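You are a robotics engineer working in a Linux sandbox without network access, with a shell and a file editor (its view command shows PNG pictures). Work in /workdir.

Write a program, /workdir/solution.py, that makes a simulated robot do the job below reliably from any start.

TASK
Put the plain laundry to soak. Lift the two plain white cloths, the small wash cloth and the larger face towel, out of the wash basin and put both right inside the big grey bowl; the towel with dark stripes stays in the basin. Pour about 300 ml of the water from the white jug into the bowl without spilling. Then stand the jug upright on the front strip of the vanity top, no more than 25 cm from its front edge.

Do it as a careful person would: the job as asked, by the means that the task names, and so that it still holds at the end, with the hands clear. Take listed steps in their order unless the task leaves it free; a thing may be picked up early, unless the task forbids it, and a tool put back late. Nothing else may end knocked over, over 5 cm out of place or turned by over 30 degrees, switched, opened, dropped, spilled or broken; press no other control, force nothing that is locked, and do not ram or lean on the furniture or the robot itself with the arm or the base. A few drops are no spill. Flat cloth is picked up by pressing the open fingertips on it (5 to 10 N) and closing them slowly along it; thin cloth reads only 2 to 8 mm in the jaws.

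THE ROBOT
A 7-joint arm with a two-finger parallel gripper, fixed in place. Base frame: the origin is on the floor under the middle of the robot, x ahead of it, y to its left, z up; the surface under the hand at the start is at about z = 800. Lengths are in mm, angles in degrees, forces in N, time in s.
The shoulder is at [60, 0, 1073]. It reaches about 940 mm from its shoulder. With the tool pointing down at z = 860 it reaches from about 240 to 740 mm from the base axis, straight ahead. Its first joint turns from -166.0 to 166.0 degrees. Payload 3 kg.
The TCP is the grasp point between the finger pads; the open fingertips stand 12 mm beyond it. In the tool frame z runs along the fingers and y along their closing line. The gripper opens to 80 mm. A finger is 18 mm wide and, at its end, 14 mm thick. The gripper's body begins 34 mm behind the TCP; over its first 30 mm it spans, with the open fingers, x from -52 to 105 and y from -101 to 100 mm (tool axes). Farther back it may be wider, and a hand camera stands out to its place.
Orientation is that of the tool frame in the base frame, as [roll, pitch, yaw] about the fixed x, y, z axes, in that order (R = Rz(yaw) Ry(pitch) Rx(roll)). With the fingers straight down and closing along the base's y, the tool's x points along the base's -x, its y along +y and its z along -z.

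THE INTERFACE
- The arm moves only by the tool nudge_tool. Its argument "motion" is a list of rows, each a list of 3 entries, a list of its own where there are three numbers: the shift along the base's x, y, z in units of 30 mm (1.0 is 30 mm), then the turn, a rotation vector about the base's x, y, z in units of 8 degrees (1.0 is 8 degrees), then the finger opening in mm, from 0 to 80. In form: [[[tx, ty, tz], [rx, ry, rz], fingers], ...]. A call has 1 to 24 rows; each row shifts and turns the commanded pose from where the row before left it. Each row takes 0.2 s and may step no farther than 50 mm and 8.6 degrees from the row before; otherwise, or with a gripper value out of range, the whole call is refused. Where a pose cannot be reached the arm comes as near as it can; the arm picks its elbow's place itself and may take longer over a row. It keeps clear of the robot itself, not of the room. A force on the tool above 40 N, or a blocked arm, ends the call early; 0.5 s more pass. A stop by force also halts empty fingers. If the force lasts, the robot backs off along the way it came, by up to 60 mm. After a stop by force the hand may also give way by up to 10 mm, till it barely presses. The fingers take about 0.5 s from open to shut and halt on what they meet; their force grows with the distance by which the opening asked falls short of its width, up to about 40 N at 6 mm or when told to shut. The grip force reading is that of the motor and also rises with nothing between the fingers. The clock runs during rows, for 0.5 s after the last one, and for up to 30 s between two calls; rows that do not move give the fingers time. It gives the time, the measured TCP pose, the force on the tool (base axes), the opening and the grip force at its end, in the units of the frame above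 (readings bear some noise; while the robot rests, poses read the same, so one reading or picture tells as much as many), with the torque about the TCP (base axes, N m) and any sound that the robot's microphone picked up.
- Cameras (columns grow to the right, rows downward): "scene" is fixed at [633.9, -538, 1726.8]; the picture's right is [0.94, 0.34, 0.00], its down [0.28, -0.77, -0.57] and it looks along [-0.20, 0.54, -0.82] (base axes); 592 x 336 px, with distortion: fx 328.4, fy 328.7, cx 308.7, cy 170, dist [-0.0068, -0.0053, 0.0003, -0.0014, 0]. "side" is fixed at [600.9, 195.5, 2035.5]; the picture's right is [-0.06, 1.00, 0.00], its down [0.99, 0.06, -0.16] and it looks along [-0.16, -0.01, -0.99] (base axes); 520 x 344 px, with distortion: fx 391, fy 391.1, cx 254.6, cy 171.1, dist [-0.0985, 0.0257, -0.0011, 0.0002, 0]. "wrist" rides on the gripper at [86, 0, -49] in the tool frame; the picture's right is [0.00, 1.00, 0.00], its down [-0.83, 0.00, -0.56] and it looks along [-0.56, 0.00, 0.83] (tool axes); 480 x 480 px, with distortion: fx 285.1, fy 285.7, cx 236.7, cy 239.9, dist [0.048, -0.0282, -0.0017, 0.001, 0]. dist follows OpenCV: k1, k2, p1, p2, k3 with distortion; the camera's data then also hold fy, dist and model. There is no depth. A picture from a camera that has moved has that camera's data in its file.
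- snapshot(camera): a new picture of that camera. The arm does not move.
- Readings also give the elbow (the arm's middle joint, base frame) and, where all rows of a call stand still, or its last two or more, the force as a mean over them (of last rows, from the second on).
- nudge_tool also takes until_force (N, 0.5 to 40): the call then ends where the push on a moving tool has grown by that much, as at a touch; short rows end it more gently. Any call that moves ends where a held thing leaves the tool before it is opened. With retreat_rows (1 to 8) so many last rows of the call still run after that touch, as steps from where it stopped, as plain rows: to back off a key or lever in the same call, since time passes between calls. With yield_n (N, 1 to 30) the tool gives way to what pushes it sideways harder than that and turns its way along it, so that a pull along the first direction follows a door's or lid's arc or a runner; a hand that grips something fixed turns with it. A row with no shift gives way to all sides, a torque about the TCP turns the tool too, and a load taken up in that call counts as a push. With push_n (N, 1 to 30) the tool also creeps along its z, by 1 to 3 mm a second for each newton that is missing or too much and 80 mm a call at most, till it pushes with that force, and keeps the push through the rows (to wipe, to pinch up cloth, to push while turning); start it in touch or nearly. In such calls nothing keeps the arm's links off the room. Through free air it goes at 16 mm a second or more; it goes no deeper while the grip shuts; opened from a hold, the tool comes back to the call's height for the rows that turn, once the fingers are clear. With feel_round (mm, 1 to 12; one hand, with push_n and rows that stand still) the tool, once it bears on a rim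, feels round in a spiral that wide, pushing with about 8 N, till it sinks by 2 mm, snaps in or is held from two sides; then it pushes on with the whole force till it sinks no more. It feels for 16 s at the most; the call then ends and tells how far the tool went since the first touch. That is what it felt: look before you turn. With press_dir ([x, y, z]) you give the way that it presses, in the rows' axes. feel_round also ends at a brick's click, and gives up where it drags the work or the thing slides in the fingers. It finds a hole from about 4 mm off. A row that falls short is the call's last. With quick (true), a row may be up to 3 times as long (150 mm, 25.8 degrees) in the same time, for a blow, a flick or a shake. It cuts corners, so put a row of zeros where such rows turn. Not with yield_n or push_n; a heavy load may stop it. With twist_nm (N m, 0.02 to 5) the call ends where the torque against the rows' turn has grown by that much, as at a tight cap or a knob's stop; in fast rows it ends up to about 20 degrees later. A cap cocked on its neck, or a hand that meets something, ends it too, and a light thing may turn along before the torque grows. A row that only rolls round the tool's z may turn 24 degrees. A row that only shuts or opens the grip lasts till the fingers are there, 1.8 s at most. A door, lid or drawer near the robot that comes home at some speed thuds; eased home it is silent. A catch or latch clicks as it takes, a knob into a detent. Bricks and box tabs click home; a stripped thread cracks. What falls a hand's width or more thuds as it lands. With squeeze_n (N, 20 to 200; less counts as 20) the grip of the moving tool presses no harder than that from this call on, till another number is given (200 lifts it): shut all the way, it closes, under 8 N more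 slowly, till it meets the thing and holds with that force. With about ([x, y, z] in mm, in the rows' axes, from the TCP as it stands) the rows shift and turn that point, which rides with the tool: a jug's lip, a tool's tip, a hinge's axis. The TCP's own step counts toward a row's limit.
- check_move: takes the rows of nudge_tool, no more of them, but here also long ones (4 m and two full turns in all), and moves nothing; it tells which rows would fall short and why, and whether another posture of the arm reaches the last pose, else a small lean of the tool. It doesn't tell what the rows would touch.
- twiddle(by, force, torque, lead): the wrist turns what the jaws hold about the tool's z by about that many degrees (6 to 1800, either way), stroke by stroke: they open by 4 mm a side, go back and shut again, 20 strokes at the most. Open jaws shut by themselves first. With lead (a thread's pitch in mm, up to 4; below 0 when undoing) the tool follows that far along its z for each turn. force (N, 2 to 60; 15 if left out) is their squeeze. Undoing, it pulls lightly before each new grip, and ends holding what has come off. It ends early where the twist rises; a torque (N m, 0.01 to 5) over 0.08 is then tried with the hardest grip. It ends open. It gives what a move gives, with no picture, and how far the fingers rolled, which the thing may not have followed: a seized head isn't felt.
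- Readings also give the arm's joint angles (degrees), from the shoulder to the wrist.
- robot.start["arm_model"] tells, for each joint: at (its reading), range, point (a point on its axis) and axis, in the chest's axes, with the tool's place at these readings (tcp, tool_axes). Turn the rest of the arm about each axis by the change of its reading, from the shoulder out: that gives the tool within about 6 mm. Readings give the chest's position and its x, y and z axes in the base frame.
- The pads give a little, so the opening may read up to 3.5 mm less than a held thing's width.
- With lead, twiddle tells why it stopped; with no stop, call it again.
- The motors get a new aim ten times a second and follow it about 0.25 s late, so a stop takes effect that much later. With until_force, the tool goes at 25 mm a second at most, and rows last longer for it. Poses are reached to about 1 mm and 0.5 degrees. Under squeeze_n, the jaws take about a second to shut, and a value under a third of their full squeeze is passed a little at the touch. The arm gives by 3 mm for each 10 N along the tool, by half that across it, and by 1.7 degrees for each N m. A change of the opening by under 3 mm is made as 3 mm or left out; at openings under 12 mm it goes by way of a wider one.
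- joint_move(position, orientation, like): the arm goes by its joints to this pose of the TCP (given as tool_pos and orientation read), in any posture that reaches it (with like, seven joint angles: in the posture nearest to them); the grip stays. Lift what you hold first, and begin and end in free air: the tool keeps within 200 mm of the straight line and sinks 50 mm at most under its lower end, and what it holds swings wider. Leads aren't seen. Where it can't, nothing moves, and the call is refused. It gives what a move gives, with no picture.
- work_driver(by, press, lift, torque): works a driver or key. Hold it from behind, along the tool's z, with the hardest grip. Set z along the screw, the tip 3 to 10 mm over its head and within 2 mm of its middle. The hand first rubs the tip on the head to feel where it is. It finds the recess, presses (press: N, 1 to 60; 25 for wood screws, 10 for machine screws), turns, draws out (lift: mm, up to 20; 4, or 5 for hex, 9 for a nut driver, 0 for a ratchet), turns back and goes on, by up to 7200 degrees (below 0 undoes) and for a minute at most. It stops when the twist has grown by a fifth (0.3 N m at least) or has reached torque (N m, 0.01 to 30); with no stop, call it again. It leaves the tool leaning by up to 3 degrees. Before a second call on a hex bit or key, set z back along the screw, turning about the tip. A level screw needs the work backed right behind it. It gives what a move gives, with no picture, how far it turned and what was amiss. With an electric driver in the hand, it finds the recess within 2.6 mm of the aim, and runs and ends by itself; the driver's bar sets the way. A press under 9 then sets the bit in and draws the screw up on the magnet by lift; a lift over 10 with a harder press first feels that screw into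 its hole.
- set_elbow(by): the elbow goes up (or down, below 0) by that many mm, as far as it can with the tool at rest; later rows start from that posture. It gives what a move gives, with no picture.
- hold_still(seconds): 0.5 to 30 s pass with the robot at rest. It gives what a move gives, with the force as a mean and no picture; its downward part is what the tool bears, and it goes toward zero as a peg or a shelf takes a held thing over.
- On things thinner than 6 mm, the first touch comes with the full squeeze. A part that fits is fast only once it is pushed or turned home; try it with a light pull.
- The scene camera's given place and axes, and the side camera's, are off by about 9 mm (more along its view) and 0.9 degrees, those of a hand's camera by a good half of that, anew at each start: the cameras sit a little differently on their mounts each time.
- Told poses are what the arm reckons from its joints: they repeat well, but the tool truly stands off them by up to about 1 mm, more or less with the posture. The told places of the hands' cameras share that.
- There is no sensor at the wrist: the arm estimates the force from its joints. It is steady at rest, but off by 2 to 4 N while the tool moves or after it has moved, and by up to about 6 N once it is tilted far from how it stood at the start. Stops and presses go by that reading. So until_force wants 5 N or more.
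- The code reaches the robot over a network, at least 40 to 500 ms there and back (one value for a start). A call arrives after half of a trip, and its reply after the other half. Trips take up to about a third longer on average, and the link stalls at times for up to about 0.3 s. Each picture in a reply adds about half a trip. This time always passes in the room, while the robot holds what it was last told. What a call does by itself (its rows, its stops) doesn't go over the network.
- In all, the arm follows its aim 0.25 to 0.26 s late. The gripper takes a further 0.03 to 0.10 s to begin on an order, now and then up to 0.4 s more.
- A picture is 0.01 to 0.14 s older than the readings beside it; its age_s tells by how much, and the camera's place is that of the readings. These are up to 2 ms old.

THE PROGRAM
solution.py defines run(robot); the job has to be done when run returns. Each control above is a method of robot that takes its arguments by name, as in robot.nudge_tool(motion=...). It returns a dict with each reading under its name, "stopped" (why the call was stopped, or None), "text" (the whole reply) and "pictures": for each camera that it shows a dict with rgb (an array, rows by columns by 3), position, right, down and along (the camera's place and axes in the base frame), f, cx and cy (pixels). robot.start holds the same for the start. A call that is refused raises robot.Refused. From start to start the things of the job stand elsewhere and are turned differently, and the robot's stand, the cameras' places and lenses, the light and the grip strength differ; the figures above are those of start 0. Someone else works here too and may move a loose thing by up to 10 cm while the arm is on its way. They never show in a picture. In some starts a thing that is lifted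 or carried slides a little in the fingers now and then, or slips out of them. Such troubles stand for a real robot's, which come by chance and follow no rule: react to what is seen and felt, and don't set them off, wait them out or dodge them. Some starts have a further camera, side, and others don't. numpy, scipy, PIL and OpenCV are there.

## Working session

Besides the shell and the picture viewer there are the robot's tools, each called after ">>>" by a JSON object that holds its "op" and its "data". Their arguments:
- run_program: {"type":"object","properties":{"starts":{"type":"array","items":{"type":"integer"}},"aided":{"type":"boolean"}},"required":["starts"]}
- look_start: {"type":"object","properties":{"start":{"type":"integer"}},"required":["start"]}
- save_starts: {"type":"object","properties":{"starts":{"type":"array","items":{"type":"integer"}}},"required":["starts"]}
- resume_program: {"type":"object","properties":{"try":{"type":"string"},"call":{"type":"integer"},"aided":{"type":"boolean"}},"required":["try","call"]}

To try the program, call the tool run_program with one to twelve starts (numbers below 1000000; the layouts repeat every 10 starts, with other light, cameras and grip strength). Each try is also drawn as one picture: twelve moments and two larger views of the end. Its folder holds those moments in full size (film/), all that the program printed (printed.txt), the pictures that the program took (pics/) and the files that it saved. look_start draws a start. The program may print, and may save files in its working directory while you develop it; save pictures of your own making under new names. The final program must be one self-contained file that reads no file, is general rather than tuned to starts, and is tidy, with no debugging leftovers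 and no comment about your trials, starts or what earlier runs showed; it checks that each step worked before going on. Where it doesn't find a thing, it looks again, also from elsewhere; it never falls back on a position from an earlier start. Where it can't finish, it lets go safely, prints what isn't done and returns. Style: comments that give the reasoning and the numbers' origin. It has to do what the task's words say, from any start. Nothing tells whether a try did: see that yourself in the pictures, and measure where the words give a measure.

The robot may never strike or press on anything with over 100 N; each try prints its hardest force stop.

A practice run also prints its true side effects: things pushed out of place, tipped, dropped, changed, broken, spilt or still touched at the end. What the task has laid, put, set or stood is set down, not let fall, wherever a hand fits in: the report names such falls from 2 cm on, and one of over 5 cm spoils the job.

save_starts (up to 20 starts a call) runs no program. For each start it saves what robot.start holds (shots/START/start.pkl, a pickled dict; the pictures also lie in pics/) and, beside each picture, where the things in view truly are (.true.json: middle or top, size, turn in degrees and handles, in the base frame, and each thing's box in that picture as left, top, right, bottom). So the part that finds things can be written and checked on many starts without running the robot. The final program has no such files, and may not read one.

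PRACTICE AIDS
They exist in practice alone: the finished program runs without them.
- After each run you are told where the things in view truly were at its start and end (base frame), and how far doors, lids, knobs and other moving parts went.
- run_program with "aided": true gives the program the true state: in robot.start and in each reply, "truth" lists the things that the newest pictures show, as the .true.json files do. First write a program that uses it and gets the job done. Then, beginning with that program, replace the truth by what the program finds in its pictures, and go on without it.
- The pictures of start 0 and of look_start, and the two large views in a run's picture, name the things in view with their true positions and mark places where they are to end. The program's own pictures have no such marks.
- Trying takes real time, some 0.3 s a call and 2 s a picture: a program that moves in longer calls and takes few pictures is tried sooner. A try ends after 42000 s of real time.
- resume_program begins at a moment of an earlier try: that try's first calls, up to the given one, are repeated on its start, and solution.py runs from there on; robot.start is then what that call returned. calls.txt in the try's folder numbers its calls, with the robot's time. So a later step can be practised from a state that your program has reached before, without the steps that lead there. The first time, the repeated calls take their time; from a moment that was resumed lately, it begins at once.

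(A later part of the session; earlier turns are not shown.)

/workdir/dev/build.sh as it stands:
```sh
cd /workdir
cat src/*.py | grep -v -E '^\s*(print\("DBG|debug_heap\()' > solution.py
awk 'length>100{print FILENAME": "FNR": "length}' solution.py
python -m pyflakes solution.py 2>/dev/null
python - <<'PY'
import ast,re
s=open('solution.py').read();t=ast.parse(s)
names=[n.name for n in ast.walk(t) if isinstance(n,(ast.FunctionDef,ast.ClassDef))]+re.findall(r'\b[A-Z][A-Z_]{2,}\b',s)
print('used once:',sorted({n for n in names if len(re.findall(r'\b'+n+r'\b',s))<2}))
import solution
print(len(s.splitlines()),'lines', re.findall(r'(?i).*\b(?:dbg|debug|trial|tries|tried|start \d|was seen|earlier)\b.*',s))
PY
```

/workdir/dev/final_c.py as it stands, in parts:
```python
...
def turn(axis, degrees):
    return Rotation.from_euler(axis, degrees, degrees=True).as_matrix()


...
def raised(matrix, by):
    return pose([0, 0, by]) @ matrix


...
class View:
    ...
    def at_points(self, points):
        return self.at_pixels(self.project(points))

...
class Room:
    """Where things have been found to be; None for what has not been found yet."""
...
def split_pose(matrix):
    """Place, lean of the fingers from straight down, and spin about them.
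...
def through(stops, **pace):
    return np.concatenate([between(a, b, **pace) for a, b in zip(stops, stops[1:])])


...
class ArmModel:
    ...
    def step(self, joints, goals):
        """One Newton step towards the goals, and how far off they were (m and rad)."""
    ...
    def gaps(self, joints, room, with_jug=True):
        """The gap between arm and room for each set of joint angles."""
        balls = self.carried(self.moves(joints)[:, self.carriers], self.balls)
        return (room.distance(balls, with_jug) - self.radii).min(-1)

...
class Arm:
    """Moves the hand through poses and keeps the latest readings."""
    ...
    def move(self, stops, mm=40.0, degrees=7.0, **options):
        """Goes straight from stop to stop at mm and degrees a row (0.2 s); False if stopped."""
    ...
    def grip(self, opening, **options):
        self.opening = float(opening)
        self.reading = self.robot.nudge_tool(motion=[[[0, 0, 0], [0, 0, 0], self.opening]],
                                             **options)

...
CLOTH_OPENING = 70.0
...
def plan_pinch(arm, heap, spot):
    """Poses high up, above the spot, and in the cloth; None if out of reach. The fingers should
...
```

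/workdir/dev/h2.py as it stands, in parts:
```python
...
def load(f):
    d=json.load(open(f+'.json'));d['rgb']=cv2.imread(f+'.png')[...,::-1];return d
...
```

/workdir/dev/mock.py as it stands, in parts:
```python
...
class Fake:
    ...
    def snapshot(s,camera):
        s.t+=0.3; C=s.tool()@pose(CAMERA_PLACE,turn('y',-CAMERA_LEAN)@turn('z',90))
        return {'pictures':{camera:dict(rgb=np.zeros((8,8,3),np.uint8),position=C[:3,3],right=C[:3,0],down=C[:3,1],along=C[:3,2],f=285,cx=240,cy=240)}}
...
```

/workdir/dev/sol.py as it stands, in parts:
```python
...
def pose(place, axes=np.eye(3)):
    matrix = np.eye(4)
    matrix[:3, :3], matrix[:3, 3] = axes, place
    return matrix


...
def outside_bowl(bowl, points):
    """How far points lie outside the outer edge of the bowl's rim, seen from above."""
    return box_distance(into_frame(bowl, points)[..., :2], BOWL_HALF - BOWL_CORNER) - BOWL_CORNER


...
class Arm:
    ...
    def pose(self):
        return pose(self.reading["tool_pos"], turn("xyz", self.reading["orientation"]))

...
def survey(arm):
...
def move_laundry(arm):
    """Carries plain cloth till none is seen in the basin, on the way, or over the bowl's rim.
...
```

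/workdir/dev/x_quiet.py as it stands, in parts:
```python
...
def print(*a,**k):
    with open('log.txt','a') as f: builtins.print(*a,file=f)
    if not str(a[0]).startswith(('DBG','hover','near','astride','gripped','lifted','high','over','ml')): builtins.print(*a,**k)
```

View /workdir/runs/036_start124/film.png

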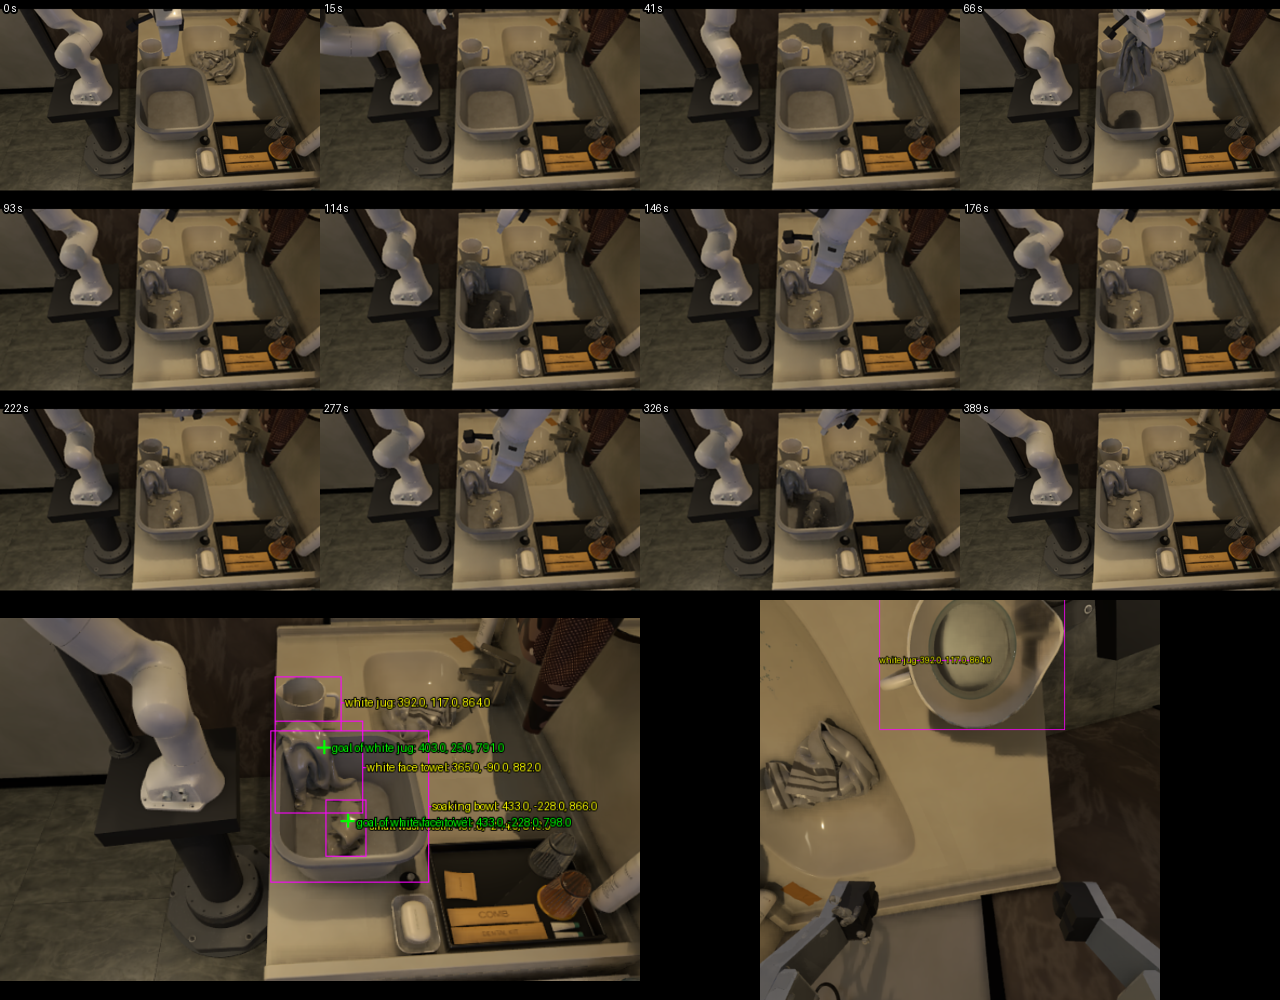

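```bash
cd /workdir; for s in 120 121 122 123 124 125 126 127 128 129; do echo "== $s"; awk '{c=substr($4,1,1); if($4=="snapshot")c="."; if($4=="hold_still")c="H("$1":"$2")"; if($4=="joint_move")c="J"; printf "%s",c}' runs/036_start$s/calls.txt; echo; done; ls runs/036_start124/pics | grep png | tr '\n' ' '; sed -n 22,120p runs/036_start124/calls.txt | tr '\n' ';'
```

```text
== 120
.n.J.n.Jn.n.n.n.n.nn.n.n.n.nnnnnH(33:64.1)n.nnnnn.n.n.n.n.nnnnnH(55:108.0)n.nnnnn.n.n.n.n.n.n.n.n.n.n.n.n.n.n.n..n.nn.nn.n.n.nnnH(110:209.9)n.n.nnnnn.n.n
== 121
.n.J.n.n.n.Jn.n.n.Jn.n.n.n.nnnnnH(33:72.1)n.nnnnn.n.Jn.n.n.JnnnnnH(57:122.6)n.nnnnn.n.n.n.n.n.Jn.n.n.n.n.n.n.n.n.n..n.nn.nn.n.n.nnnH(113:224.8)n.n.nnnnn.n.n
== 122
.n..n.n.n.n.n.n.Jn.n.n.n.nnnnnH(31:52.6)n.nnnnn.n.n.n.n.n.nn.nn..n.nnnnn.n.nnnnnH(72:116.7)n.nnnnn.n.n.n.n.n.n.n.n.n.n.n.n.n.n.n..n.nn.nn.n.n.nnnH(127:200.2)n.n.nnnnn.n.n
== 123
.n..n.n.n.Jn.n.n.Jn.n.n.n.nnnnnH(32:57.3)n.nnnnn.n.Jn.n.n.n.Jn.n.n.n.n.n.n.n.n.n..n.nn.nn.n.n.nnnH(89:148.9)n.n.nnnnn.n.n
== 124
.n..n.Jn.n.n.n.n.n.n.n.n.nnnnnH(31:62.6)n.nnnnn.n.n.n.n.n.n.n.n.n.n.n.n.n.n.n.n.n.n.n.n.n.n.n.n.n.Jn.n.n.n.Jn.n.n.n.Jn.n.n.n.n.n.n.n.n.n.Jn.n.n.n.n.n.n.n.n.n.n.n.n.n.n.n.n.n.n.n.n.n.n.n.Jn.n.n.n.Jn.n.n.n.Jn.n.n.n.n.n.n.n.n.n.Jn.n.n.n.Jn.n.n.n.n.n.n.n.n.n.n.n.n.n
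== 125
.n..n.n.n.Jn.n.n.Jn.n.n.n.nnnnnH(32:64.9)n.nnnnn.n.n.n.n.n.n.n.n.n.n.n.n.n.n.n..n.nn.nn.n.n.nnnH(87:168.7)n.n.nnnnn.n.n
== 126
.n..n.Jn.n.n.n.n.n.n.n.n.nnnnnH(31:56.9)n.nnnnn.n.n.n.n.n.n.n.n.n.n.n.n.n.n.n..n.nn.nn.n.n.nnnH(86:150.9)n.n.nnnnn.n.n
== 127
.n..n.n.n.n.n.n.n.n.n.n.n.nn.nn..n.nnnnn.n.nnnnnH(49:81.3)n.nnnnn.Jn.n.n.n.n.Jn.n.n.n.n.n.n.n.n.Jn..n.nn.nn.n.n.nnnH(107:177.1)n.n.nnnnn.n.n
== 128
.n.J.n.Jn.n.n.n.n.nn.n.n.n.nnnnnH(33:71.1)n.nnnnn.n.n.n.n.nnnnnH(55:117.1)n.nnnnn.n.Jn.n.n.n.n.n.n.n.n.n.n.n.n.n..n.nn.nn.n.n.nnnH(111:220.6)n.n.nnnnn.n.n
== 129
.n.J.n.n.n.n.Jn.n.n.n.n.n.nnnnnH(32:61.9)n.nnnnn.n.n.n.n.nnnnnH(54:105.2)n.nnnnn.n.n.n.n.n.Jn.n.n.n.n.n.n.n.n.n..n.nn.nn.n.n.nnnH(110:196.6)n.n.nnnnn.n.n
000_scene.png 000_side.png 000_wrist.png 001_scene.png 003_wrist.png 004_scene.png 006_wrist.png 010_wrist.png 013_wrist.png 015_wrist.png 018_wrist.png 020_wrist.png 023_wrist.png 025_wrist.png 027_wrist.png 030_wrist.png 041_scene.png 049_wrist.png 051_wrist.png 053_wrist.png 056_wrist.png 058_wrist.png 061_wrist.png 063_wrist.png 066_wrist.png 068_wrist.png 070_wrist.png 073_wrist.png 075_wrist.png 077_wrist.png 080_wrist.png 082_wrist.png 085_wrist.png 087_wrist.png 089_wrist.png 091_wrist.png 094_wrist.png 096_wrist.png 098_wrist.png 101_wrist.png 103_wrist.png 105_wrist.png 108_wrist.png 111_wrist.png 113_wrist.png 116_wrist.png 118_wrist.png 121_wrist.png 124_wrist.png 126_wrist.png 128_wrist.png 132_wrist.png 134_wrist.png 136_wrist.png 139_wrist.png 141_wrist.png 143_wrist.png 145_wrist.png 147_wrist.png 150_wrist.png 152_wrist.png 156_wrist.png 158_wrist.png 160_wrist.png 162_wrist.png 165_wrist.png 167_wrist.png 169_wrist.png 171_wrist.png 173_wrist.png 176_wrist.png 178_wrist.png 180_wrist.png 182_wrist.png 184_wrist.png 187_wrist.png 189_wrist.png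 191_wrist.png 193_wrist.png 196_wrist.png 198_wrist.png 200_wrist.png 202_wrist.png 204_wrist.png 206_wrist.png 210_wrist.png 212_wrist.png 214_wrist.png 216_wrist.png 220_wrist.png 222_wrist.png 224_wrist.png 226_wrist.png 230_wrist.png 232_wrist.png 234_wrist.png 236_wrist.png 238_wrist.png 240_wrist.png 242_wrist.png 245_wrist.png 247_wrist.png 249_wrist.png 252_wrist.png 254_wrist.png 256_wrist.png 259_wrist.png 262_wrist.png 264_wrist.png 266_wrist.png 268_wrist.png 270_wrist.png 273_wrist.png 275_wrist.png 277_wrist.png 279_wrist.png 281_wrist.png 283_wrist.png 285_wrist.png 287_wrist.png 22 39.1 s nudge_tool;23 39.4 s snapshot;24 41.0 s nudge_tool;25 41.2 s snapshot;26 46.8 s nudge_tool;27 51.3 s nudge_tool;28 53.2 s nudge_tool;29 55.9 s nudge_tool;30 60.7 s nudge_tool;31 62.6 s hold_still;32 65.6 s nudge_tool;33 65.9 s snapshot;34 69.5 s nudge_tool;35 71.7 s nudge_tool;36 73.7 s nudge_tool;37 76.1 s nudge_tool;38 79.0 s nudge_tool;39 79.3 s snapshot;40 81.9 s nudge_tool;41 82.2 s snapshot;42 83.8 s nudge_tool;43 84.1 s snapshot;44 85.7 s nudge_tool;45 86.0 s snapshot;46 87.7 s nudge_tool;47 88.0 s snapshot;48 93.0 s nudge_tool;49 93.2 s snapshot;50 96.3 s nudge_tool;51 96.6 s snapshot;52 98.2 s nudge_tool;53 98.4 s snapshot;54 100.2 s nudge_tool;55 100.5 s snapshot;56 102.2 s nudge_tool;57 102.4 s snapshot;58 106.5 s nudge_tool;59 106.8 s snapshot;60 108.3 s nudge_tool;61 108.6 s snapshot;62 111.0 s nudge_tool;63 111.3 s snapshot;64 113.6 s nudge_tool;65 114.0 s snapshot;66 117.8 s nudge_tool;67 118.0 s snapshot;68 120.4 s nudge_tool;69 120.7 s snapshot;70 122.3 s nudge_tool;71 122.6 s snapshot;72 124.1 s nudge_tool;73 124.5 s snapshot;74 126.1 s nudge_tool;75 126.4 s snapshot;76 131.2 s nudge_tool;77 131.5 s snapshot;78 134.6 s nudge_tool;79 134.9 s snapshot;80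 136.5 s nudge_tool;81 136.7 s snapshot;82 138.3 s nudge_tool;83 138.6 s snapshot;84 140.2 s nudge_tool;85 140.4 s snapshot;86 143.9 s nudge_tool;87 144.2 s snapshot;88 145.8 s nudge_tool;89 146.1 s snapshot;90 148.2 s joint_move;91 149.6 s nudge_tool;92 149.9 s snapshot;93 151.5 s nudge_tool;94 151.8 s snapshot;95 155.9 s nudge_tool;96 156.2 s snapshot;97 159.0 s nudge_tool;98 159.2 s snapshot;99 162.3 s joint_move;100 163.8 s nudge_tool;101 164.1 s snapshot;102 165.8 s nudge_tool;103 166.1 s snapshot;104 167.8 s nudge_tool;105 168.2 s snapshot;106 173.2 s nudge_tool;107 173.6 s snapshot;108 175.8 s joint_move;109 179.1 s nudge_tool;110 179.4 s snapshot;111 181.1 s nudge_tool;112 181.4 s snapshot;113 183.8 s nudge_tool;114 184.1 s snapshot;115 186.5 s nudge_tool;116 186.7 s snapshot;117 190.0 s nudge_tool;118 190.3 s snapshot;119 192.1 s nudge_tool;120 192.4 s snapshot;
```

```bash
cd /workdir && python - <<'EOF'
from PIL import Image
d='runs/036_start124/'
a=Image.open(d+'pics/041_scene.png').crop((200,0,460,260)).resize((640,640),Image.LANCZOS)
b=Image.open(d+'film/'+sorted(__import__('os').listdir(d+'film'))[4]);print(b.size)
b=b.crop((200,0,460,260)).resize((640,640),Image.LANCZOS)
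im=Image.new('RGB',(1440,1120));im.paste(a,(0,0));im.paste(b,(640,0))
for i,n in enumerate(['061','066','077']):im.paste(Image.open(d+f'pics/{n}_wrist.png'),(480*i,640))
im.save('view/m.png')
EOF
cat dev/x_dbg.py dev/x_trace.py dev/x_quiet.py dev/x_laundry.py dev/x_drop.py
```

```text
(640, 400)
import pickle, time
np.set_printoptions(precision=2, suppress=True, linewidth=200)
_n=[0]
def debug_heap(heap, room, name):
    _n[0]+=1
    col=np.median([v.at_points(heap.top)[0] for v in heap.views],0)
    a=np.clip(np.exp(col)[...,::-1]*1.4,0,255).astype(np.uint8)
    b=cv2.applyColorMap(np.clip(heap.thick*2.5,0,255).astype(np.uint8),cv2.COLORMAP_JET)*heap.cloth[...,None]
    cv2.imwrite(f'heap{_n[0]}_{name}.png',np.hstack([a,b]).astype(np.uint8))
    pickle.dump(dict(views=[v.__dict__ for v in heap.views],xy=heap.xy,room={k:v for k,v in room.__dict__.items() if k!='basin'}),open(f'heap{_n[0]}_{name}.pkl','wb'))
_run=run
def run(robot):
    import traceback
    try: _run(robot)
    except Exception as e:
        print('DBG',traceback.format_exc()); print('FAILED',repr(e))
import builtins
def print(*a,**k):
    with open('log.txt','a') as f: builtins.print(*a,file=f)
    if not str(a[0]).startswith(('DBG','hover','near','astride','gripped','lifted','high','over','ml')): builtins.print(*a,**k)
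def run(robot):
    import traceback
    room = Room(); arm = Arm(robot, room)
    t=time.time()
    try:
        survey(arm)
        move_laundry(arm)
    except Exception as e:
        print('DBG',traceback.format_exc()); print('FAILED',repr(e))
    print('done',arm.reading['time'],round(time.time()-t))
import os
_S=int(os.getcwd().split('start')[-1])
_frac,_which={40:(0.42,1),44:(0.52,1),48:(0.36,1),49:(0.47,1),23:(0.45,2),25:(0.36,2),47:(0.6,1),41:(0,0)}.get(_S,(0,99))
_lay=lay_cloth;_k=[0]
def lay_cloth(arm,height):
    _k[0]+=1
    if _which==0 and _k[0]==1: arm.room.bowl=pose(arm.room.vanity[:3,:3]@[40,85,0])@arm.room.bowl
    if _k[0]==_which:
        p=arm.pose.copy();p[:2,3]+=_frac*(arm.room.bowl[:2,3]-p[:2,3])
        arm.move([p],mm=32);arm.grip(60);arm.robot.hold_still(seconds=0.5);print('DBG dropped',into_frame(arm.room.vanity,p[:3,3]))
        return False
    return _lay(arm,height)
```

View /workdir/view/m.png

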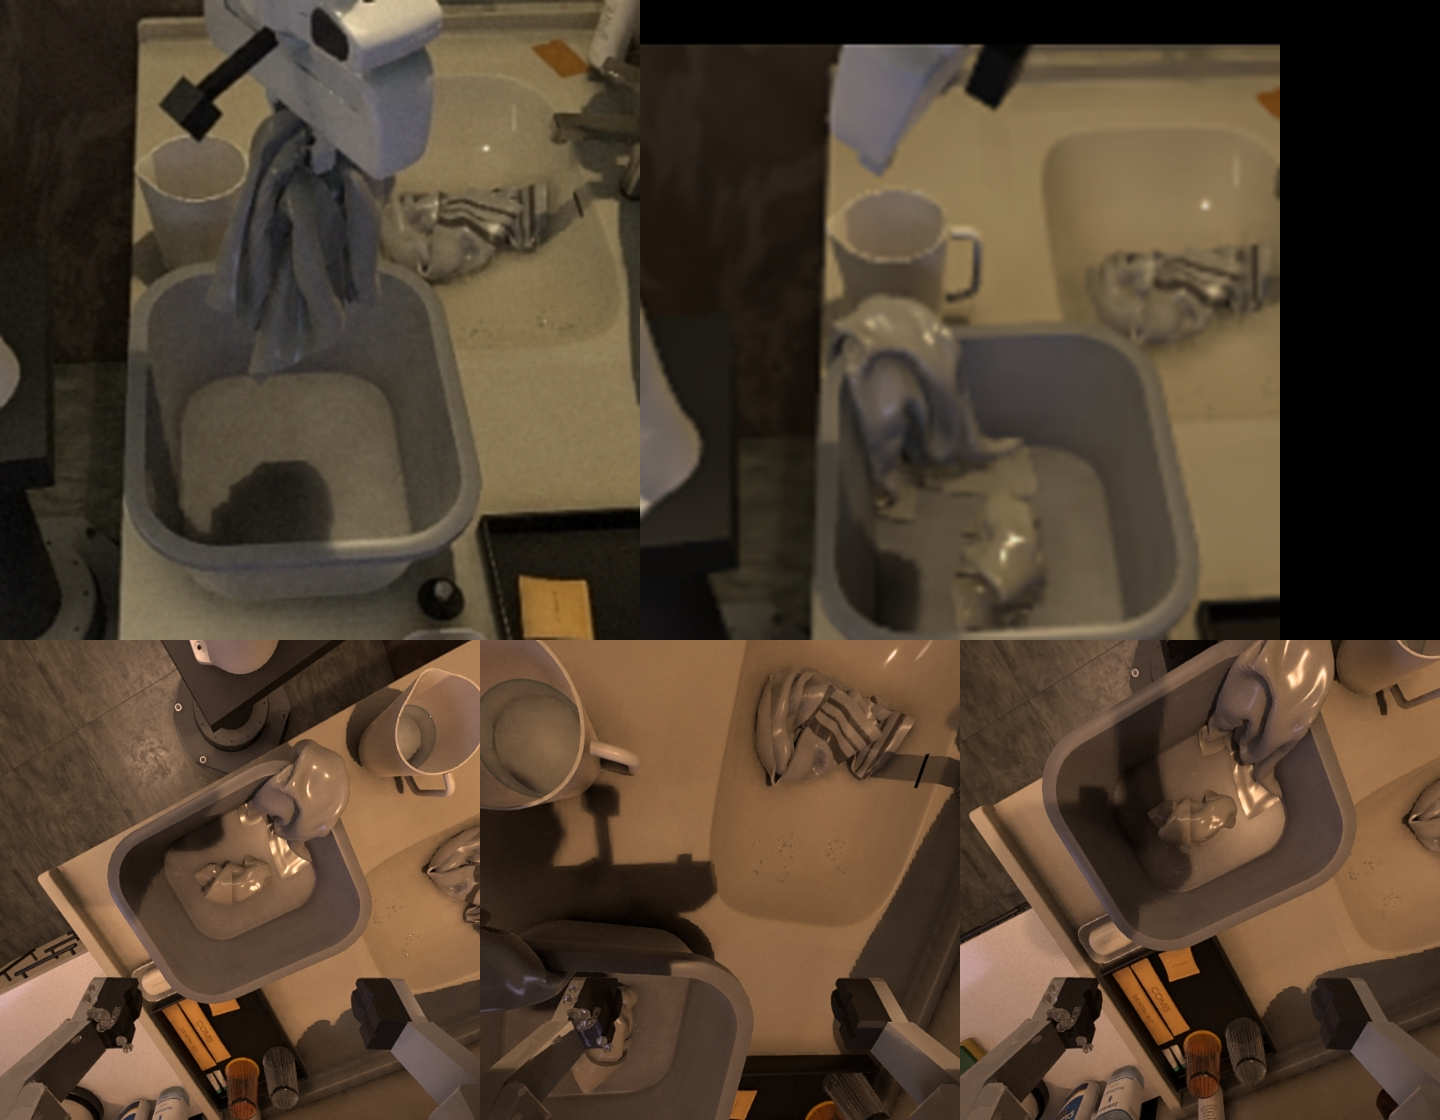

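```bash
cd /workdir && cat > dev/probe_rel.py <<'EOF'


def run(robot):
    room = Room(); arm = Arm(robot, room)
    room.top = 791.0
    arm.opening = 0.0
    def show(tag):
        print(tag, arm.reading['time'], arm.reading['tool_pos'], arm.reading['orientation'], arm.reading['width'], arm.reading['wrist_force'], arm.reading.get('stopped'))
        robot.snapshot(camera='scene'); robot.snapshot(camera='wrist')
    show('down')
    down = arm.pose
    arm.grip(CLOTH_OPENING)
    show('open')
    arm.opening = 80.0
    arm.move([raised(down, arm.room.top + 260 - down[2, 3])], mm=28)
    show('up')
    arm.move([raised(down, arm.room.top + 440 - down[2, 3])], mm=28)
    show('high')
EOF
cat dev/final_c.py dev/probe_rel.py > solution.py; python dev/mp2.py 480 1440 runs/036_start124/pics/049_wrist.png runs/036_start124/pics/051_wrist.png runs/036_start124/pics/053_wrist.png; cat dev/mp2.py
```

```text
import sys,glob,cv2,numpy as np
# montage of pictures resized to a common height
h=int(sys.argv[1]);W=int(sys.argv[2]);fs=sys.argv[3:]
ims=[]
for f in fs:
    i=cv2.imread(f);s=h/i.shape[0];i=cv2.resize(i,None,fx=s,fy=s,interpolation=cv2.INTER_CUBIC if s>1 else cv2.INTER_AREA)
    i=(255*(i/255.)**0.75).astype(np.uint8)
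    cv2.putText(i,f.split('/')[-1][:-4],(4,16),0,0.55,(0,255,255),1);ims.append(i)
rows=[[]]
for i in ims:
    if sum(j.shape[1] for j in rows[-1])+i.shape[1]>W: rows.append([])
    rows[-1].append(i)
rows=[np.hstack(r) for r in rows];w=max(r.shape[1] for r in rows)
cv2.imwrite('/workdir/view/m.png',np.vstack([np.pad(r,((0,0),(0,w-r.shape[1]),(0,0))) for r in rows]))
```

>>> {"op": "resume_program", "data": {"try": "036_start124", "call": 35, "aided": true}}

```text
start 124: the program ran to its end; ended at 82 s after 11 calls; force stops 0; side effects: none; picture: runs/037_start124/film.png
truly, at the start (base frame, mm): small wash cloth middle [781.0, 55.0, 707.0], its own corners [[742.0, -47.0, 750.0], [818.0, 0.0, 714.0], [779.0, 165.0, 686.0], [814.0, 166.0, 685.0]], 26% lying open; soaking bowl middle [433.0, -228.0, 866.0], turned -95.0 degrees; white face towel middle [774.0, 104.0, 713.0], its own corners [[885.0, 146.0, 748.0], [789.0, 172.0, 697.0], [636.0, 94.0, 710.0], [656.0, 154.0, 703.0]], 21% lying open; white jug middle [392.0, 117.0, 864.0], turned -6.0 degrees; front strip of the vanity top top [403.0, 25.0, 791.0], turned -95.0 degrees
truly, at the end (base frame, mm): small wash cloth middle [438.0, -244.0, 817.0], its own corners [[396.0, -251.0, 799.0], [480.0, -258.0, 809.0], [407.0, -197.0, 798.0], [449.0, -217.0, 797.0]], 16% lying open; soaking bowl middle [433.0, -228.0, 866.0], turned -95.0 degrees; white face towel middle [401.0, -200.0, 826.0], its own corners [[485.0, -276.0, 798.0], [375.0, -101.0, 798.0], [343.0, -116.0, 802.0], [390.0, -231.0, 797.0]], 20% lying open; white jug middle [392.0, 117.0, 864.0], turned -6.0 degrees; front strip of the vanity top top [403.0, 25.0, 791.0], turned -95.0 degrees
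truly, parts that move: tap lever turns from 0 (shut) to 25 (open) degrees: -0 at the start, -0 to -0 on the way, -0 at the end; tap swivel turns from -45 (shut) to 45 (open) degrees: 31 at the start, 31 to 31 on the way, 31 at the end; hand wash pump slides from 0 (shut) to 11 (open) mm: -0 at the start, -0 to -0 on the way, -0 at the end
down 71.7 [433.2, -229.5, 853.4] [-180.0, 0.0, -151.5] 17.5 [-1.6, 2.3, 7.4] stopped in row 1: the force on the tool changed by as much as was asked; the commanded pose now lies on the row's line, as far along as the tool got
open 74.5 [432.9, -228.9, 853.8] [180.0, -0.1, -151.7] 69.9 [0.7, 0.9, 0.9] None
up 77.7 [432.1, -229.2, 1047.6] [-179.9, -0.1, -151.7] 80.2 [1.7, 0.6, -1.5] None
high 80.9 [433.4, -228.6, 1231.8] [179.9, 0.3, -151.1] 80.2 [0.1, 1.5, -1.0] None
```

```bash
cd /workdir && bash dev/build.sh >/dev/null; python - <<'EOF'
from PIL import Image
import glob
d='runs/037_start124/pics/'
sc=sorted(glob.glob(d+'*_scene.png'))[-4:];wr=sorted(glob.glob(d+'*_wrist.png'))[-4:]
print(sc,wr)
im=Image.new('RGB',(1600,800))
for i in range(4):
    im.paste(Image.open(sc[i]).crop((200,0,460,260)).resize((400,400),Image.LANCZOS).point(lambda v:255*(v/255)**.7),(400*i,0))
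    im.paste(Image.open(wr[i]).resize((400,400)).point(lambda v:255*(v/255)**.7),(400*i,400))
im.save('view/m.png')
EOF
```

```text
['runs/037_start124/pics/048_scene.png', 'runs/037_start124/pics/051_scene.png', 'runs/037_start124/pics/054_scene.png', 'runs/037_start124/pics/057_scene.png'] ['runs/037_start124/pics/049_wrist.png', 'runs/037_start124/pics/052_wrist.png', 'runs/037_start124/pics/055_wrist.png', 'runs/037_start124/pics/058_wrist.png']
```

View /workdir/view/m.png

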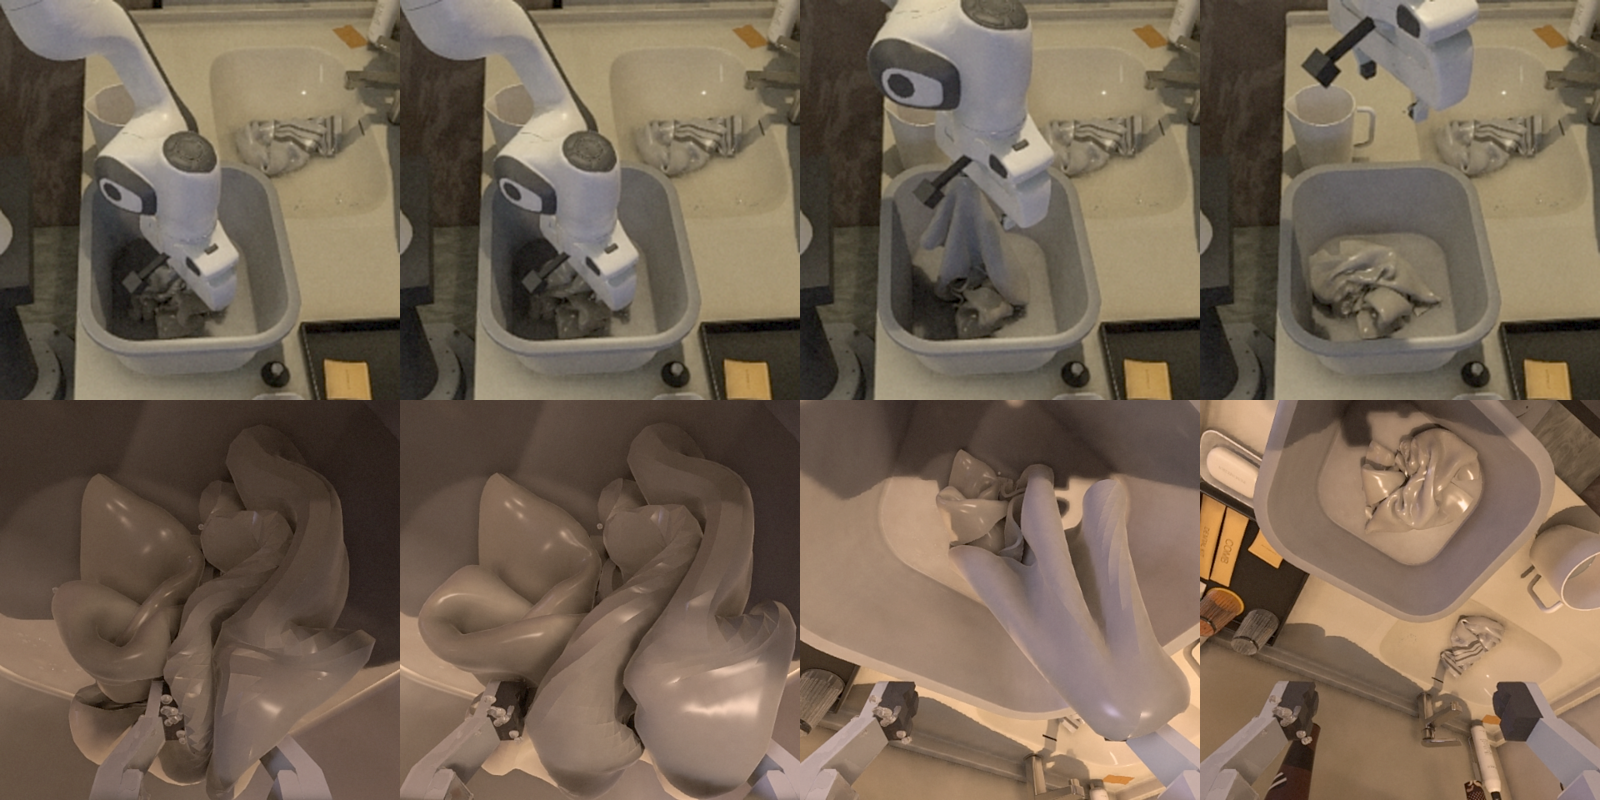

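```bash
cd /workdir && sed -n 30,140p dev/mock.py; ls shots | tr '\n' ' '
```

```text
    def joint_move(s,position,orientation,like):
        s.cmd=pose(position,turn('xyz',orientation)); q=np.array(like,float)[None]
        for _ in range(40): q,miss=s.m.step(q,s.cmd[None])
        s.q=q[0]; s.t+=3; return s.read()
    def nudge_tool(s,motion,**k):
        assert 1<=len(motion)<=24; s.calls+=1
        for d,r,f in motion:
            assert np.linalg.norm(d)*30<=50 and np.linalg.norm(r)*8<=8.6,(d,r)
            s.cmd=pose(s.cmd[:3,3]+np.array(d)*30,Rotation.from_rotvec(np.array(r)*8,degrees=True).as_matrix()@s.cmd[:3,:3]); q=s.q[None]
            for _ in range(4): q,miss=s.m.step(q,s.cmd[None]); q=np.clip(q,s.m.range[:,0],s.m.range[:,1])
            s.q=q[0]; s.t+=0.2
            sp=np.minimum(s.q-s.m.range[:,0],s.m.range[:,1]-s.q)
            if sp.min()<s.spare: s.spare=sp.min(); s.sj=(sp.argmin()+1,round(s.t))
            if miss[0]>0.02: s.cmd=s.tool(); s.notes.append('short@%.0f'%s.t); return s.read('short')
            balls=s.m.carried(s.m.moves(q)[:,s.m.carriers],s.m.balls)
            gp=(s.world.distance(balls,not isinstance(s.held,np.ndarray))-s.m.radii).min()
            if gp<s.worst: s.worst=gp; s.wt=s.t
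            if isinstance(s.held,np.ndarray):
                s.world.jug=s.tool()@np.linalg.inv(s.held); s.ml=min(s.ml,np.interp(-np.degrees(np.arccos(min(s.world.jug[2,2],1))),np.negative(AT_TILT),STAYS))
                if f==0 and k.get('until_force') and s.world.jug[2,3]<s.world.top-1: return s.read('touch')
            if f==0 and s.held is None:
                s.held=np.linalg.inv(s.world.jug)@s.tool() if flat_distance(s.tool(),s.world.jug)<70 else 'cloth'; s.w=4.6
            elif f>0:
                if isinstance(s.held,str): s.cloths+=1
                elif s.held is not None: s.world.jug[2,3]=s.world.top
                s.held=None; s.w=f
        s.t+=0.8; return s.read()
    def snapshot(s,camera):
        s.t+=0.3; C=s.tool()@pose(CAMERA_PLACE,turn('y',-CAMERA_LEAN)@turn('z',90))
        return {'pictures':{camera:dict(rgb=np.zeros((8,8,3),np.uint8),position=C[:3,3],right=C[:3,0],down=C[:3,1],along=C[:3,2],f=285,cx=240,cy=240)}}
def one(seed):
    R=Fake(seed); w=R.world; out=[]
    sol.print=lambda *a,**k: out.append(' '.join(map(str,a)))
    sol.debug_heap=lambda *a:None
    sol.match_bowl=lambda v,m,r:(0.8,pose([*w.bowl[:2,3],m[2]],w.bowl[:3,:3]))
    sol.match_jug=lambda v,m,*a,**k:(0.8-abs(m[2]-w.top)/1000,np.r_[w.jug[:2,3],m[2]])
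    sol.match_front_edge=lambda v,b:(900,w.vanity@pose([0,into_frame(w.vanity,b[:3,3])[1],b[2,3]-w.top]))
    sol.match_basin=lambda v,e:(0.6,raised(w.vanity,e[2,3]-w.top))
    sol.fit_rim=lambda v,f,y,m,fr:(w.jug.copy(),np.ones(6)*1e-6,0.6)
    sol.jug_heading=lambda v,f:(0.7,heading(w.jug[:,0]))
    lv=np.arange(3,140,.1); sol.water_line=lambda v,j:np.interp(R.ml,[jug_volume(l) for l in lv],lv)
    sol.fit_hold=lambda v,hand,hold:(np.linalg.inv(w.jug)@R.tool(),0.8)
    class FH(RealHeap):
        def __init__(s,views,room,xy,highest):
            s.views,s.frame,s.xy=views,room.vanity,xy; bare=into_base(room.vanity,at_height(xy,vanity_height(xy))); x,y=xy[...,0],xy[...,1]
            if xy.shape==H0.xy.shape:
                th=H0.thick*(basin_radius(xy)<0.93)*(x>340)
                if R.cloths>=1: th=th*(y>-40)*(np.hypot(x-482,y-39)<135)
                if R.cloths==1: th=np.maximum(th,27*np.exp(-((x-505)/35)**2)*(abs(y+140)<100) if seed%2 else 55*np.exp(-(np.hypot(x-468,y+147)/50)**2))
            else: th=80*np.exp(-(np.linalg.norm((bare-w.bowl[:3,3])[...,:2],axis=-1)/55)**2)*(R.cloths>0)
            s.cloth=th>10; s.thick=th*s.cloth; s.top=at_height(bare[...,:2],room.ground(bare)+s.thick)
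        def stripes(s): return into_base(s.frame,[482,39,-76]) if s.xy.shape==H0.xy.shape else None
        def over_rim(s,b): return None
    sol.Heap=FH
    look=Arm.look
    def lk(self,*a,**k):
        v=look(self,*a,**k)
        if v is None: R.notes.append('nolook%s@%.0f'%(np.round([a[1],*a[3:]]).astype(int).tolist(),R.t))
        return v
    Arm.look=lk
    try: sol.run(R); err=' / '.join(o for o in out if not o.startswith('DBG'))
    except Exception as e: err=traceback.format_exc()[-500:]
    Arm.look=look
    ok=R.cloths==2 and abs(R.ml-100)<10 and R.held is None and R.worst>4 and 'Not done' not in err and 'Traceback' not in err and 'Error' not in err
    return ok,seed,R.desc,'t %.0f gap %.0f@%.0f spare %.0f %s'%(R.t,R.worst,R.wt,R.spare,tuple(map(int,R.sj))),R.notes,err if not ok else '',out,R.t,R.spare
if __name__=='__main__':
    import multiprocessing as mp
    a,b=int(sys.argv[1]),int(sys.argv[2])
    with mp.Pool() as p: res=p.map(one,range(a,b),1)
    if b-a==1: print('\n'.join(res[0][6]))
    for r in [r for r in res if not r[0] or r[4] or b-a==1][:14]: print(*r[:4],r[4][:4],r[5])
    print(sum(r[0] for r in res),'of',len(res),'mean t',np.mean([r[7] for r in res]),'spare<1:',sum(r[8]<1 for r in res))
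0 1 10 11 12 13 14 15 16 17 18 19 2 3 4 5 6 7 8 9 
```

>>> {"op": "save_starts", "data": {"starts": [124]}}

```text
shots/124: start.pkl, pics/000_scene.true.json, pics/000_wrist.true.json, pics/000_side.true.json
```

```bash
cd /workdir && cat src/*.py dev/x_dbg.py > dev/sol.py && cat > dev/replay.py <<'EOF'
"replays recorded pictures through the program; stops at the n-th plan_pinch and saves the state"
import sys;sys.path.insert(0,'/workdir/dev')
import mock,sol,glob,json,pickle,os
from mock import *
from PIL import Image
run_dir,start=sys.argv[1],sys.argv[2]
mock.STARTS=[pickle.load(open(f'/workdir/shots/{start}/start.pkl','rb'))]*10
R=Fake(0);R.world.jug=pose([5000,0,0])
files=[f for f in sorted(glob.glob(run_dir+'/pics/*.png')) if not os.path.basename(f).startswith('000')]
def snap(camera):
    f=files.pop(0);assert camera in f,(f,camera);R.last=f
    d=json.load(open(f[:-4]+'.json'));d['rgb']=np.array(Image.open(f).convert('RGB'));return {'pictures':{camera:d}}
R.snapshot=snap
sol.print=print;sol.debug_heap=lambda *a:None
pp=sol.plan_pinch;n=[0]
def plan(arm,heap,spot):
    r=pp(arm,heap,spot);n[0]+=1
    print('PLAN',n[0],R.last,spot,outside_bowl(arm.room.bowl,spot),r is not None)
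    pickle.dump((heap,spot,arm.room,arm.reading if 'pictures' not in arm.reading else None,arm.mount,arm.scene_mount),open(f'/tmp/plan{n[0]}.pkl','wb'))
    if n[0]>=4: sys.exit()
    return r
sol.plan_pinch=plan
arm=Arm(R,Room());sol.survey(arm);sol.move_laundry(arm)
EOF
python dev/replay.py runs/036_start124 124 2>&1 | cut -c1-220
```

```text
DBG unwind [-14.78 -18.44  33.13  96.43  13.87 107.47  24.1 ] [ 27.16 -14.77   0.29  96.87   5.13 105.65  33.13] [ 27.16 -14.77   0.29  96.87   5.13 105.65  33.13]
DBG edge 1120.5815 0.5542054
DBG spot 0.80877525 [374.18 122.37 784.  ]
DBG spot 0.83936864 [374.18 124.37 776.  ]
DBG spot 0.8392425 [378.18 116.37 784.  ]
DBG spot 0.8359053 [380.18 112.37 776.  ]
DBG spot 0.8445364 [368.18 122.37 784.  ]
DBG spot 0.75755286 [364.18 118.37 784.  ]
DBG jug [370.69 117.95 790.87] 175.0 [-3.1  -3.55 -9.75 -0.32 -0.04 -0.12] share 0.6373626373626373 head 0.7502813980490861 [np.float64(53.0), np.float64(55.0)]
DBG edge 1140.999 0.67089415
DBG stripes 0.35060143 0.06560223
DBG piece 22968.0 23589.0 64809.0
DBG rate 88 209 -70.47177291689647 41.74864559034518 24.9710765319519
DBG rate 88 209 -70.47177291689647 41.74864559034518 24.9710765319519
DBG pinch [ 486.   -114.    -50.85  491.08 -116.85  -78.24] [-0.42  0.89 -0.17  0.18 -0.1  -0.98]
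PLAN 1 runs/036_start124/pics/030_wrist.png [762.66  77.61 740.02] 250.46752901136506 True
DBG pinched 41.2 4.6 [-0. -0.  0.]
DBG lifted 46.0 4.6
DBG rate 19 19 0.7069923799238662 24.674929981959934 33.08661285348145
DBG follow 0.6088495 [0. 3. 0.]
DBG spot 0.84627867 [368.69 117.95 790.87]
DBG glance [-2.  0.  0.]
DBG stripes 0.33008233 0.08421332
DBG piece 0.0 189.0 36603.0
DBG piece 0.0 198.0 6444.0
DBG rim -0.13983108423740606
DBG bowl 22590.0
DBG rate 0 12 inf 0.408391581111772 43.05050909234341
DBG rate 0 12 inf 0.408391581111772 43.05050909234341
DBG pinch [  75.23 -280.63  151.21   75.23 -280.63  159.  ] [ 0.92  0.39  0.    0.    0.   -1.  ]
PLAN 2 runs/036_start124/pics/080_wrist.png [340.25 -56.81 942.08] -8.728270384157582 False
DBG spot 0.8269304 [366.69 117.95 790.87]
DBG glance [-4.  0.  0.]
DBG stripes 0.3162269 0.06334056
DBG piece 0.0 1440.0 37494.0
DBG piece 0.0 252.0 4518.0
DBG unwind [-10.26   1.78 -33.21  90.65   1.72 111.72 -31.9 ] [-42.77   1.49  -0.04  90.66   1.05 111.7  -31.18] [-42.77   1.49  -0.04  90.66   1.05 111.7  -31.18]
DBG rim -0.09863476891908678
DBG bowl 23535.0
DBG rate 1 14 64.56939175444572 3.299371874860725 32.2235509995965
DBG rate 1 14 64.56939175444572 3.299371874860725 32.2235509995965
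DBG pinch [  81.21 -281.12  150.9    80.83 -284.2   165.52] [ 0.92  0.38  0.1   0.03  0.21 -0.98]
PLAN 3 runs/036_start124/pics/113_wrist.png [346.17 -57.76 941.77] -8.792576923315835 True
DBG pinched 122.0 4.6 [-0.  0.  0.]
DBG lifted 125.2 4.6
DBG rate 18 19 0.5337574734934989 24.071569758427017 30.106290524807548
Traceback (most recent call last):
  File "/workdir/dev/replay.py", line 23, in <module>
    arm=Arm(R,Room());sol.survey(arm);sol.move_laundry(arm)
                                      ~~~~~~~~~~~~~~~~^^^^^
  File "/workdir/dev/sol.py", line 1252, in move_laundry
    if spot is not None and carry_cloth(arm, heap, spot, pile):
                            ~~~~~~~~~~~^^^^^^^^^^^^^^^^^^^^^^^
  File "/workdir/dev/sol.py", line 1216, in carry_cloth
    if lay_cloth(arm, height):
       ~~~~~~~~~^^^^^^^^^^^^^
  File "/workdir/dev/sol.py", line 1184, in lay_cloth
    if arrived and not follow_bowl(arm):
                       ~~~~~~~~~~~^^^^^
  File "/workdir/dev/sol.py", line 964, in follow_bowl
    score, now = match_bowl([arm.picture("scene")], room.bowl[:3, 3], 130)
                             ~~~~~~~~~~~^^^^^^^^^
  File "/workdir/dev/sol.py", line 818, in picture
    picture = self.robot.snapshot(camera=camera)["pictures"][camera]
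              ~~~~~~~~~~~~~~~~~~~^^^^^^^^^^^^^^^
  File "/workdir/dev/replay.py", line 11, in snap
    f=files.pop(0);assert camera in f,(f,camera);R.last=f
                          ^^^^^^^^^^^
AssertionError: ('runs/036_start124/pics/116_wrist.png', 'scene')
```

```bash
cd /workdir && cat > dev/r1.py <<'EOF'
import sys;sys.path.insert(0,'/workdir/dev')
import mock,sol,pickle
from mock import *
mock.STARTS=[pickle.load(open(f'/workdir/shots/124/start.pkl','rb'))]*10
heap,spot,room,reading,mount,sm=pickle.load(open('/tmp/plan2.pkl','rb'))
R=Fake(0);arm=Arm(R,room);arm.reading=reading
print(reading['joint angles'],arm.model.range.T)
rate=Arm.rate
def rt(self,plans,costs,with_jug=True):
    if with_jug:
      for p in plans:
        q=np.array([self.reading['joint angles']]);log=[]
        for g in through([self.pose,*p],steps=6):
            for _ in range(4):q,miss=self.model.step(q,g[None])
            lim=np.minimum(q-self.model.range[:,0],self.model.range[:,1]-q)[0]
            log.append((lim.min(),lim.argmin()+1,miss[0],self.model.gaps(q,room)[0]))
        log=np.array(log);k=log[:,0].argmin()
        print(split_pose(p[2]).round(),'step',k,log[k],'maxmiss',log[:,2].max().round(3),'gap',log[:,3].min().round(),q.round())
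    return rate(self,plans,costs,with_jug)
Arm.rate=rt
sol.plan_pinch(arm,heap,spot)
col=np.median([v.at_points(heap.top)[0] for v in heap.views],0)
a=np.clip(np.exp(col)[...,::-1]*1.6,0,255).astype(np.uint8)
b=cv2.applyColorMap(np.clip((heap.top[...,2]-room.top)*1.3,0,255).astype(np.uint8),cv2.COLORMAP_JET)
c=b*heap.cloth[...,None]
cv2.imwrite('view/m.png',cv2.resize(np.hstack([a,b,c]).astype(np.uint8),None,fx=2.6,fy=2.6))
EOF
python dev/r1.py
```

```text
[ -8.03  -4.75  -7.66  98.24  -7.27 109.43  17.21] [[-164.  -99. -164.    6. -164.  -33. -209.]
 [ 164.   99.  164.  174.  164.  179.  119.]]
[340. -57. 950.   0.   0.   0. -71.] step 17 [ 0.41  4.    0.   43.05] maxmiss 0.0 gap 43.0 [[-11. -38.  -0. 174.  -0.  45.  60.]]
[340. -57. 950.   0.   0.   0. 109.] step 17 [ 1.01  4.    0.   43.  ] maxmiss 0.0 gap 43.0 [[   6.  -40.  -23.  173.  -20.   47. -106.]]
[337. -56. 959.  -2. -12.   0. -71.] step 17 [-7.76  4.    0.   43.63] maxmiss 0.0 gap 44.0 [[-12. -49.   0. 182.   0.  36.  60.]]
[337. -56. 959.  -2. -12.   0. 109.] step 17 [-6.92  4.    0.   45.53] maxmiss 0.0 gap 46.0 [[   1.  -51.  -21.  181.  -25.   38. -104.]]
[337. -59. 960.   6. -11.   0. -71.] step 17 [-5.4   4.    0.   35.92] maxmiss 0.0 gap 36.0 [[-10. -47.  -7. 179.   5.  39.  52.]]
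[337. -59. 960.   6. -11.   0. 109.] step 17 [-4.88  4.    0.   40.79] maxmiss 0.0 gap 41.0 [[   3.  -50.  -29.  179.  -20.   41. -112.]]
[339. -55. 955.  -9.  -7.   0. -71.] step 17 [-5.66  4.    0.   45.08] maxmiss 0.0 gap 45.0 [[-13. -46.   8. 180.  -4.  37.  67.]]
[339. -55. 955.  -9.  -7.   0. 109.] step 17 [-4.59  4.    0.   47.75] maxmiss 0.0 gap 48.0 [[  1. -46. -14. 179. -28.  41. -97.]]
[335. -51. 959. -19. -15.   0. -71.] step 17 [-11.38   4.     0.    31.48] maxmiss 0.0 gap 31.0 [[-15. -54.  19. 185.  -6.  31.  75.]]
[335. -51. 959. -19. -15.   0. 109.] step 17 [-10.     4.     0.    51.31] maxmiss 0.0 gap 51.0 [[ -4. -52.  -2. 184. -34.  35. -89.]]
[341. -54. 956. -12.   2.   0. -71.] step 17 [ 1.4   4.    0.   42.06] maxmiss 0.0 gap 42.0 [[-14. -39.  10. 173.  -8.  47.  71.]]
[341. -54. 956. -12.   2.   0. 109.] step 17 [ 2.35  4.    0.   43.77] maxmiss 0.0 gap 44.0 [[  5. -39. -13. 172. -26.  51. -96.]]
```

View /workdir/view/m.png

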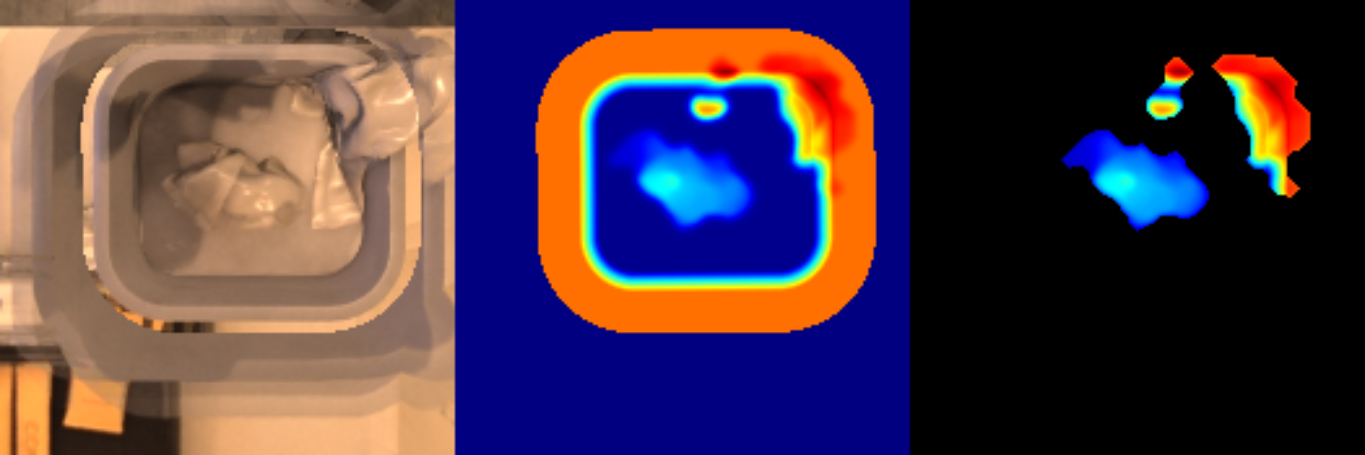

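```bash
cd /workdir && cat > dev/probe_rel.py <<'EOF'


def run(robot):
    room = Room(); arm = Arm(robot, room)
    room.top = 791.0
    arm.opening = 0.0
    def show(tag):
        print(tag, arm.reading['time'], arm.reading['tool_pos'], arm.reading['orientation'], arm.reading['width'], arm.reading['wrist_force'], arm.reading.get('stopped'))
        robot.snapshot(camera='wrist')
    down = arm.pose
    arm.grip(CLOTH_OPENING)
    arm.opening = 80.0
    up = raised(down, arm.room.top + 170 - down[2, 3])
    arm.move([up], mm=28)
    show('up')
    for tag, stop in MOTIONS:
        arm.move([up @ stop], mm=28); show(tag)

MOTIONS = [('back', pose([-60, 0, 0])), ('home', pose([0, 0, 0])), ('spin+', pose([0,0,0], turn('z', 60))), ('spin-', pose([0,0,0], turn('z', -60))), ('home', pose([0,0,0])), ('260', pose([0,0,-90]))]
EOF
cat dev/final_c.py dev/probe_rel.py > solution.py
```

```text
(no output)
```

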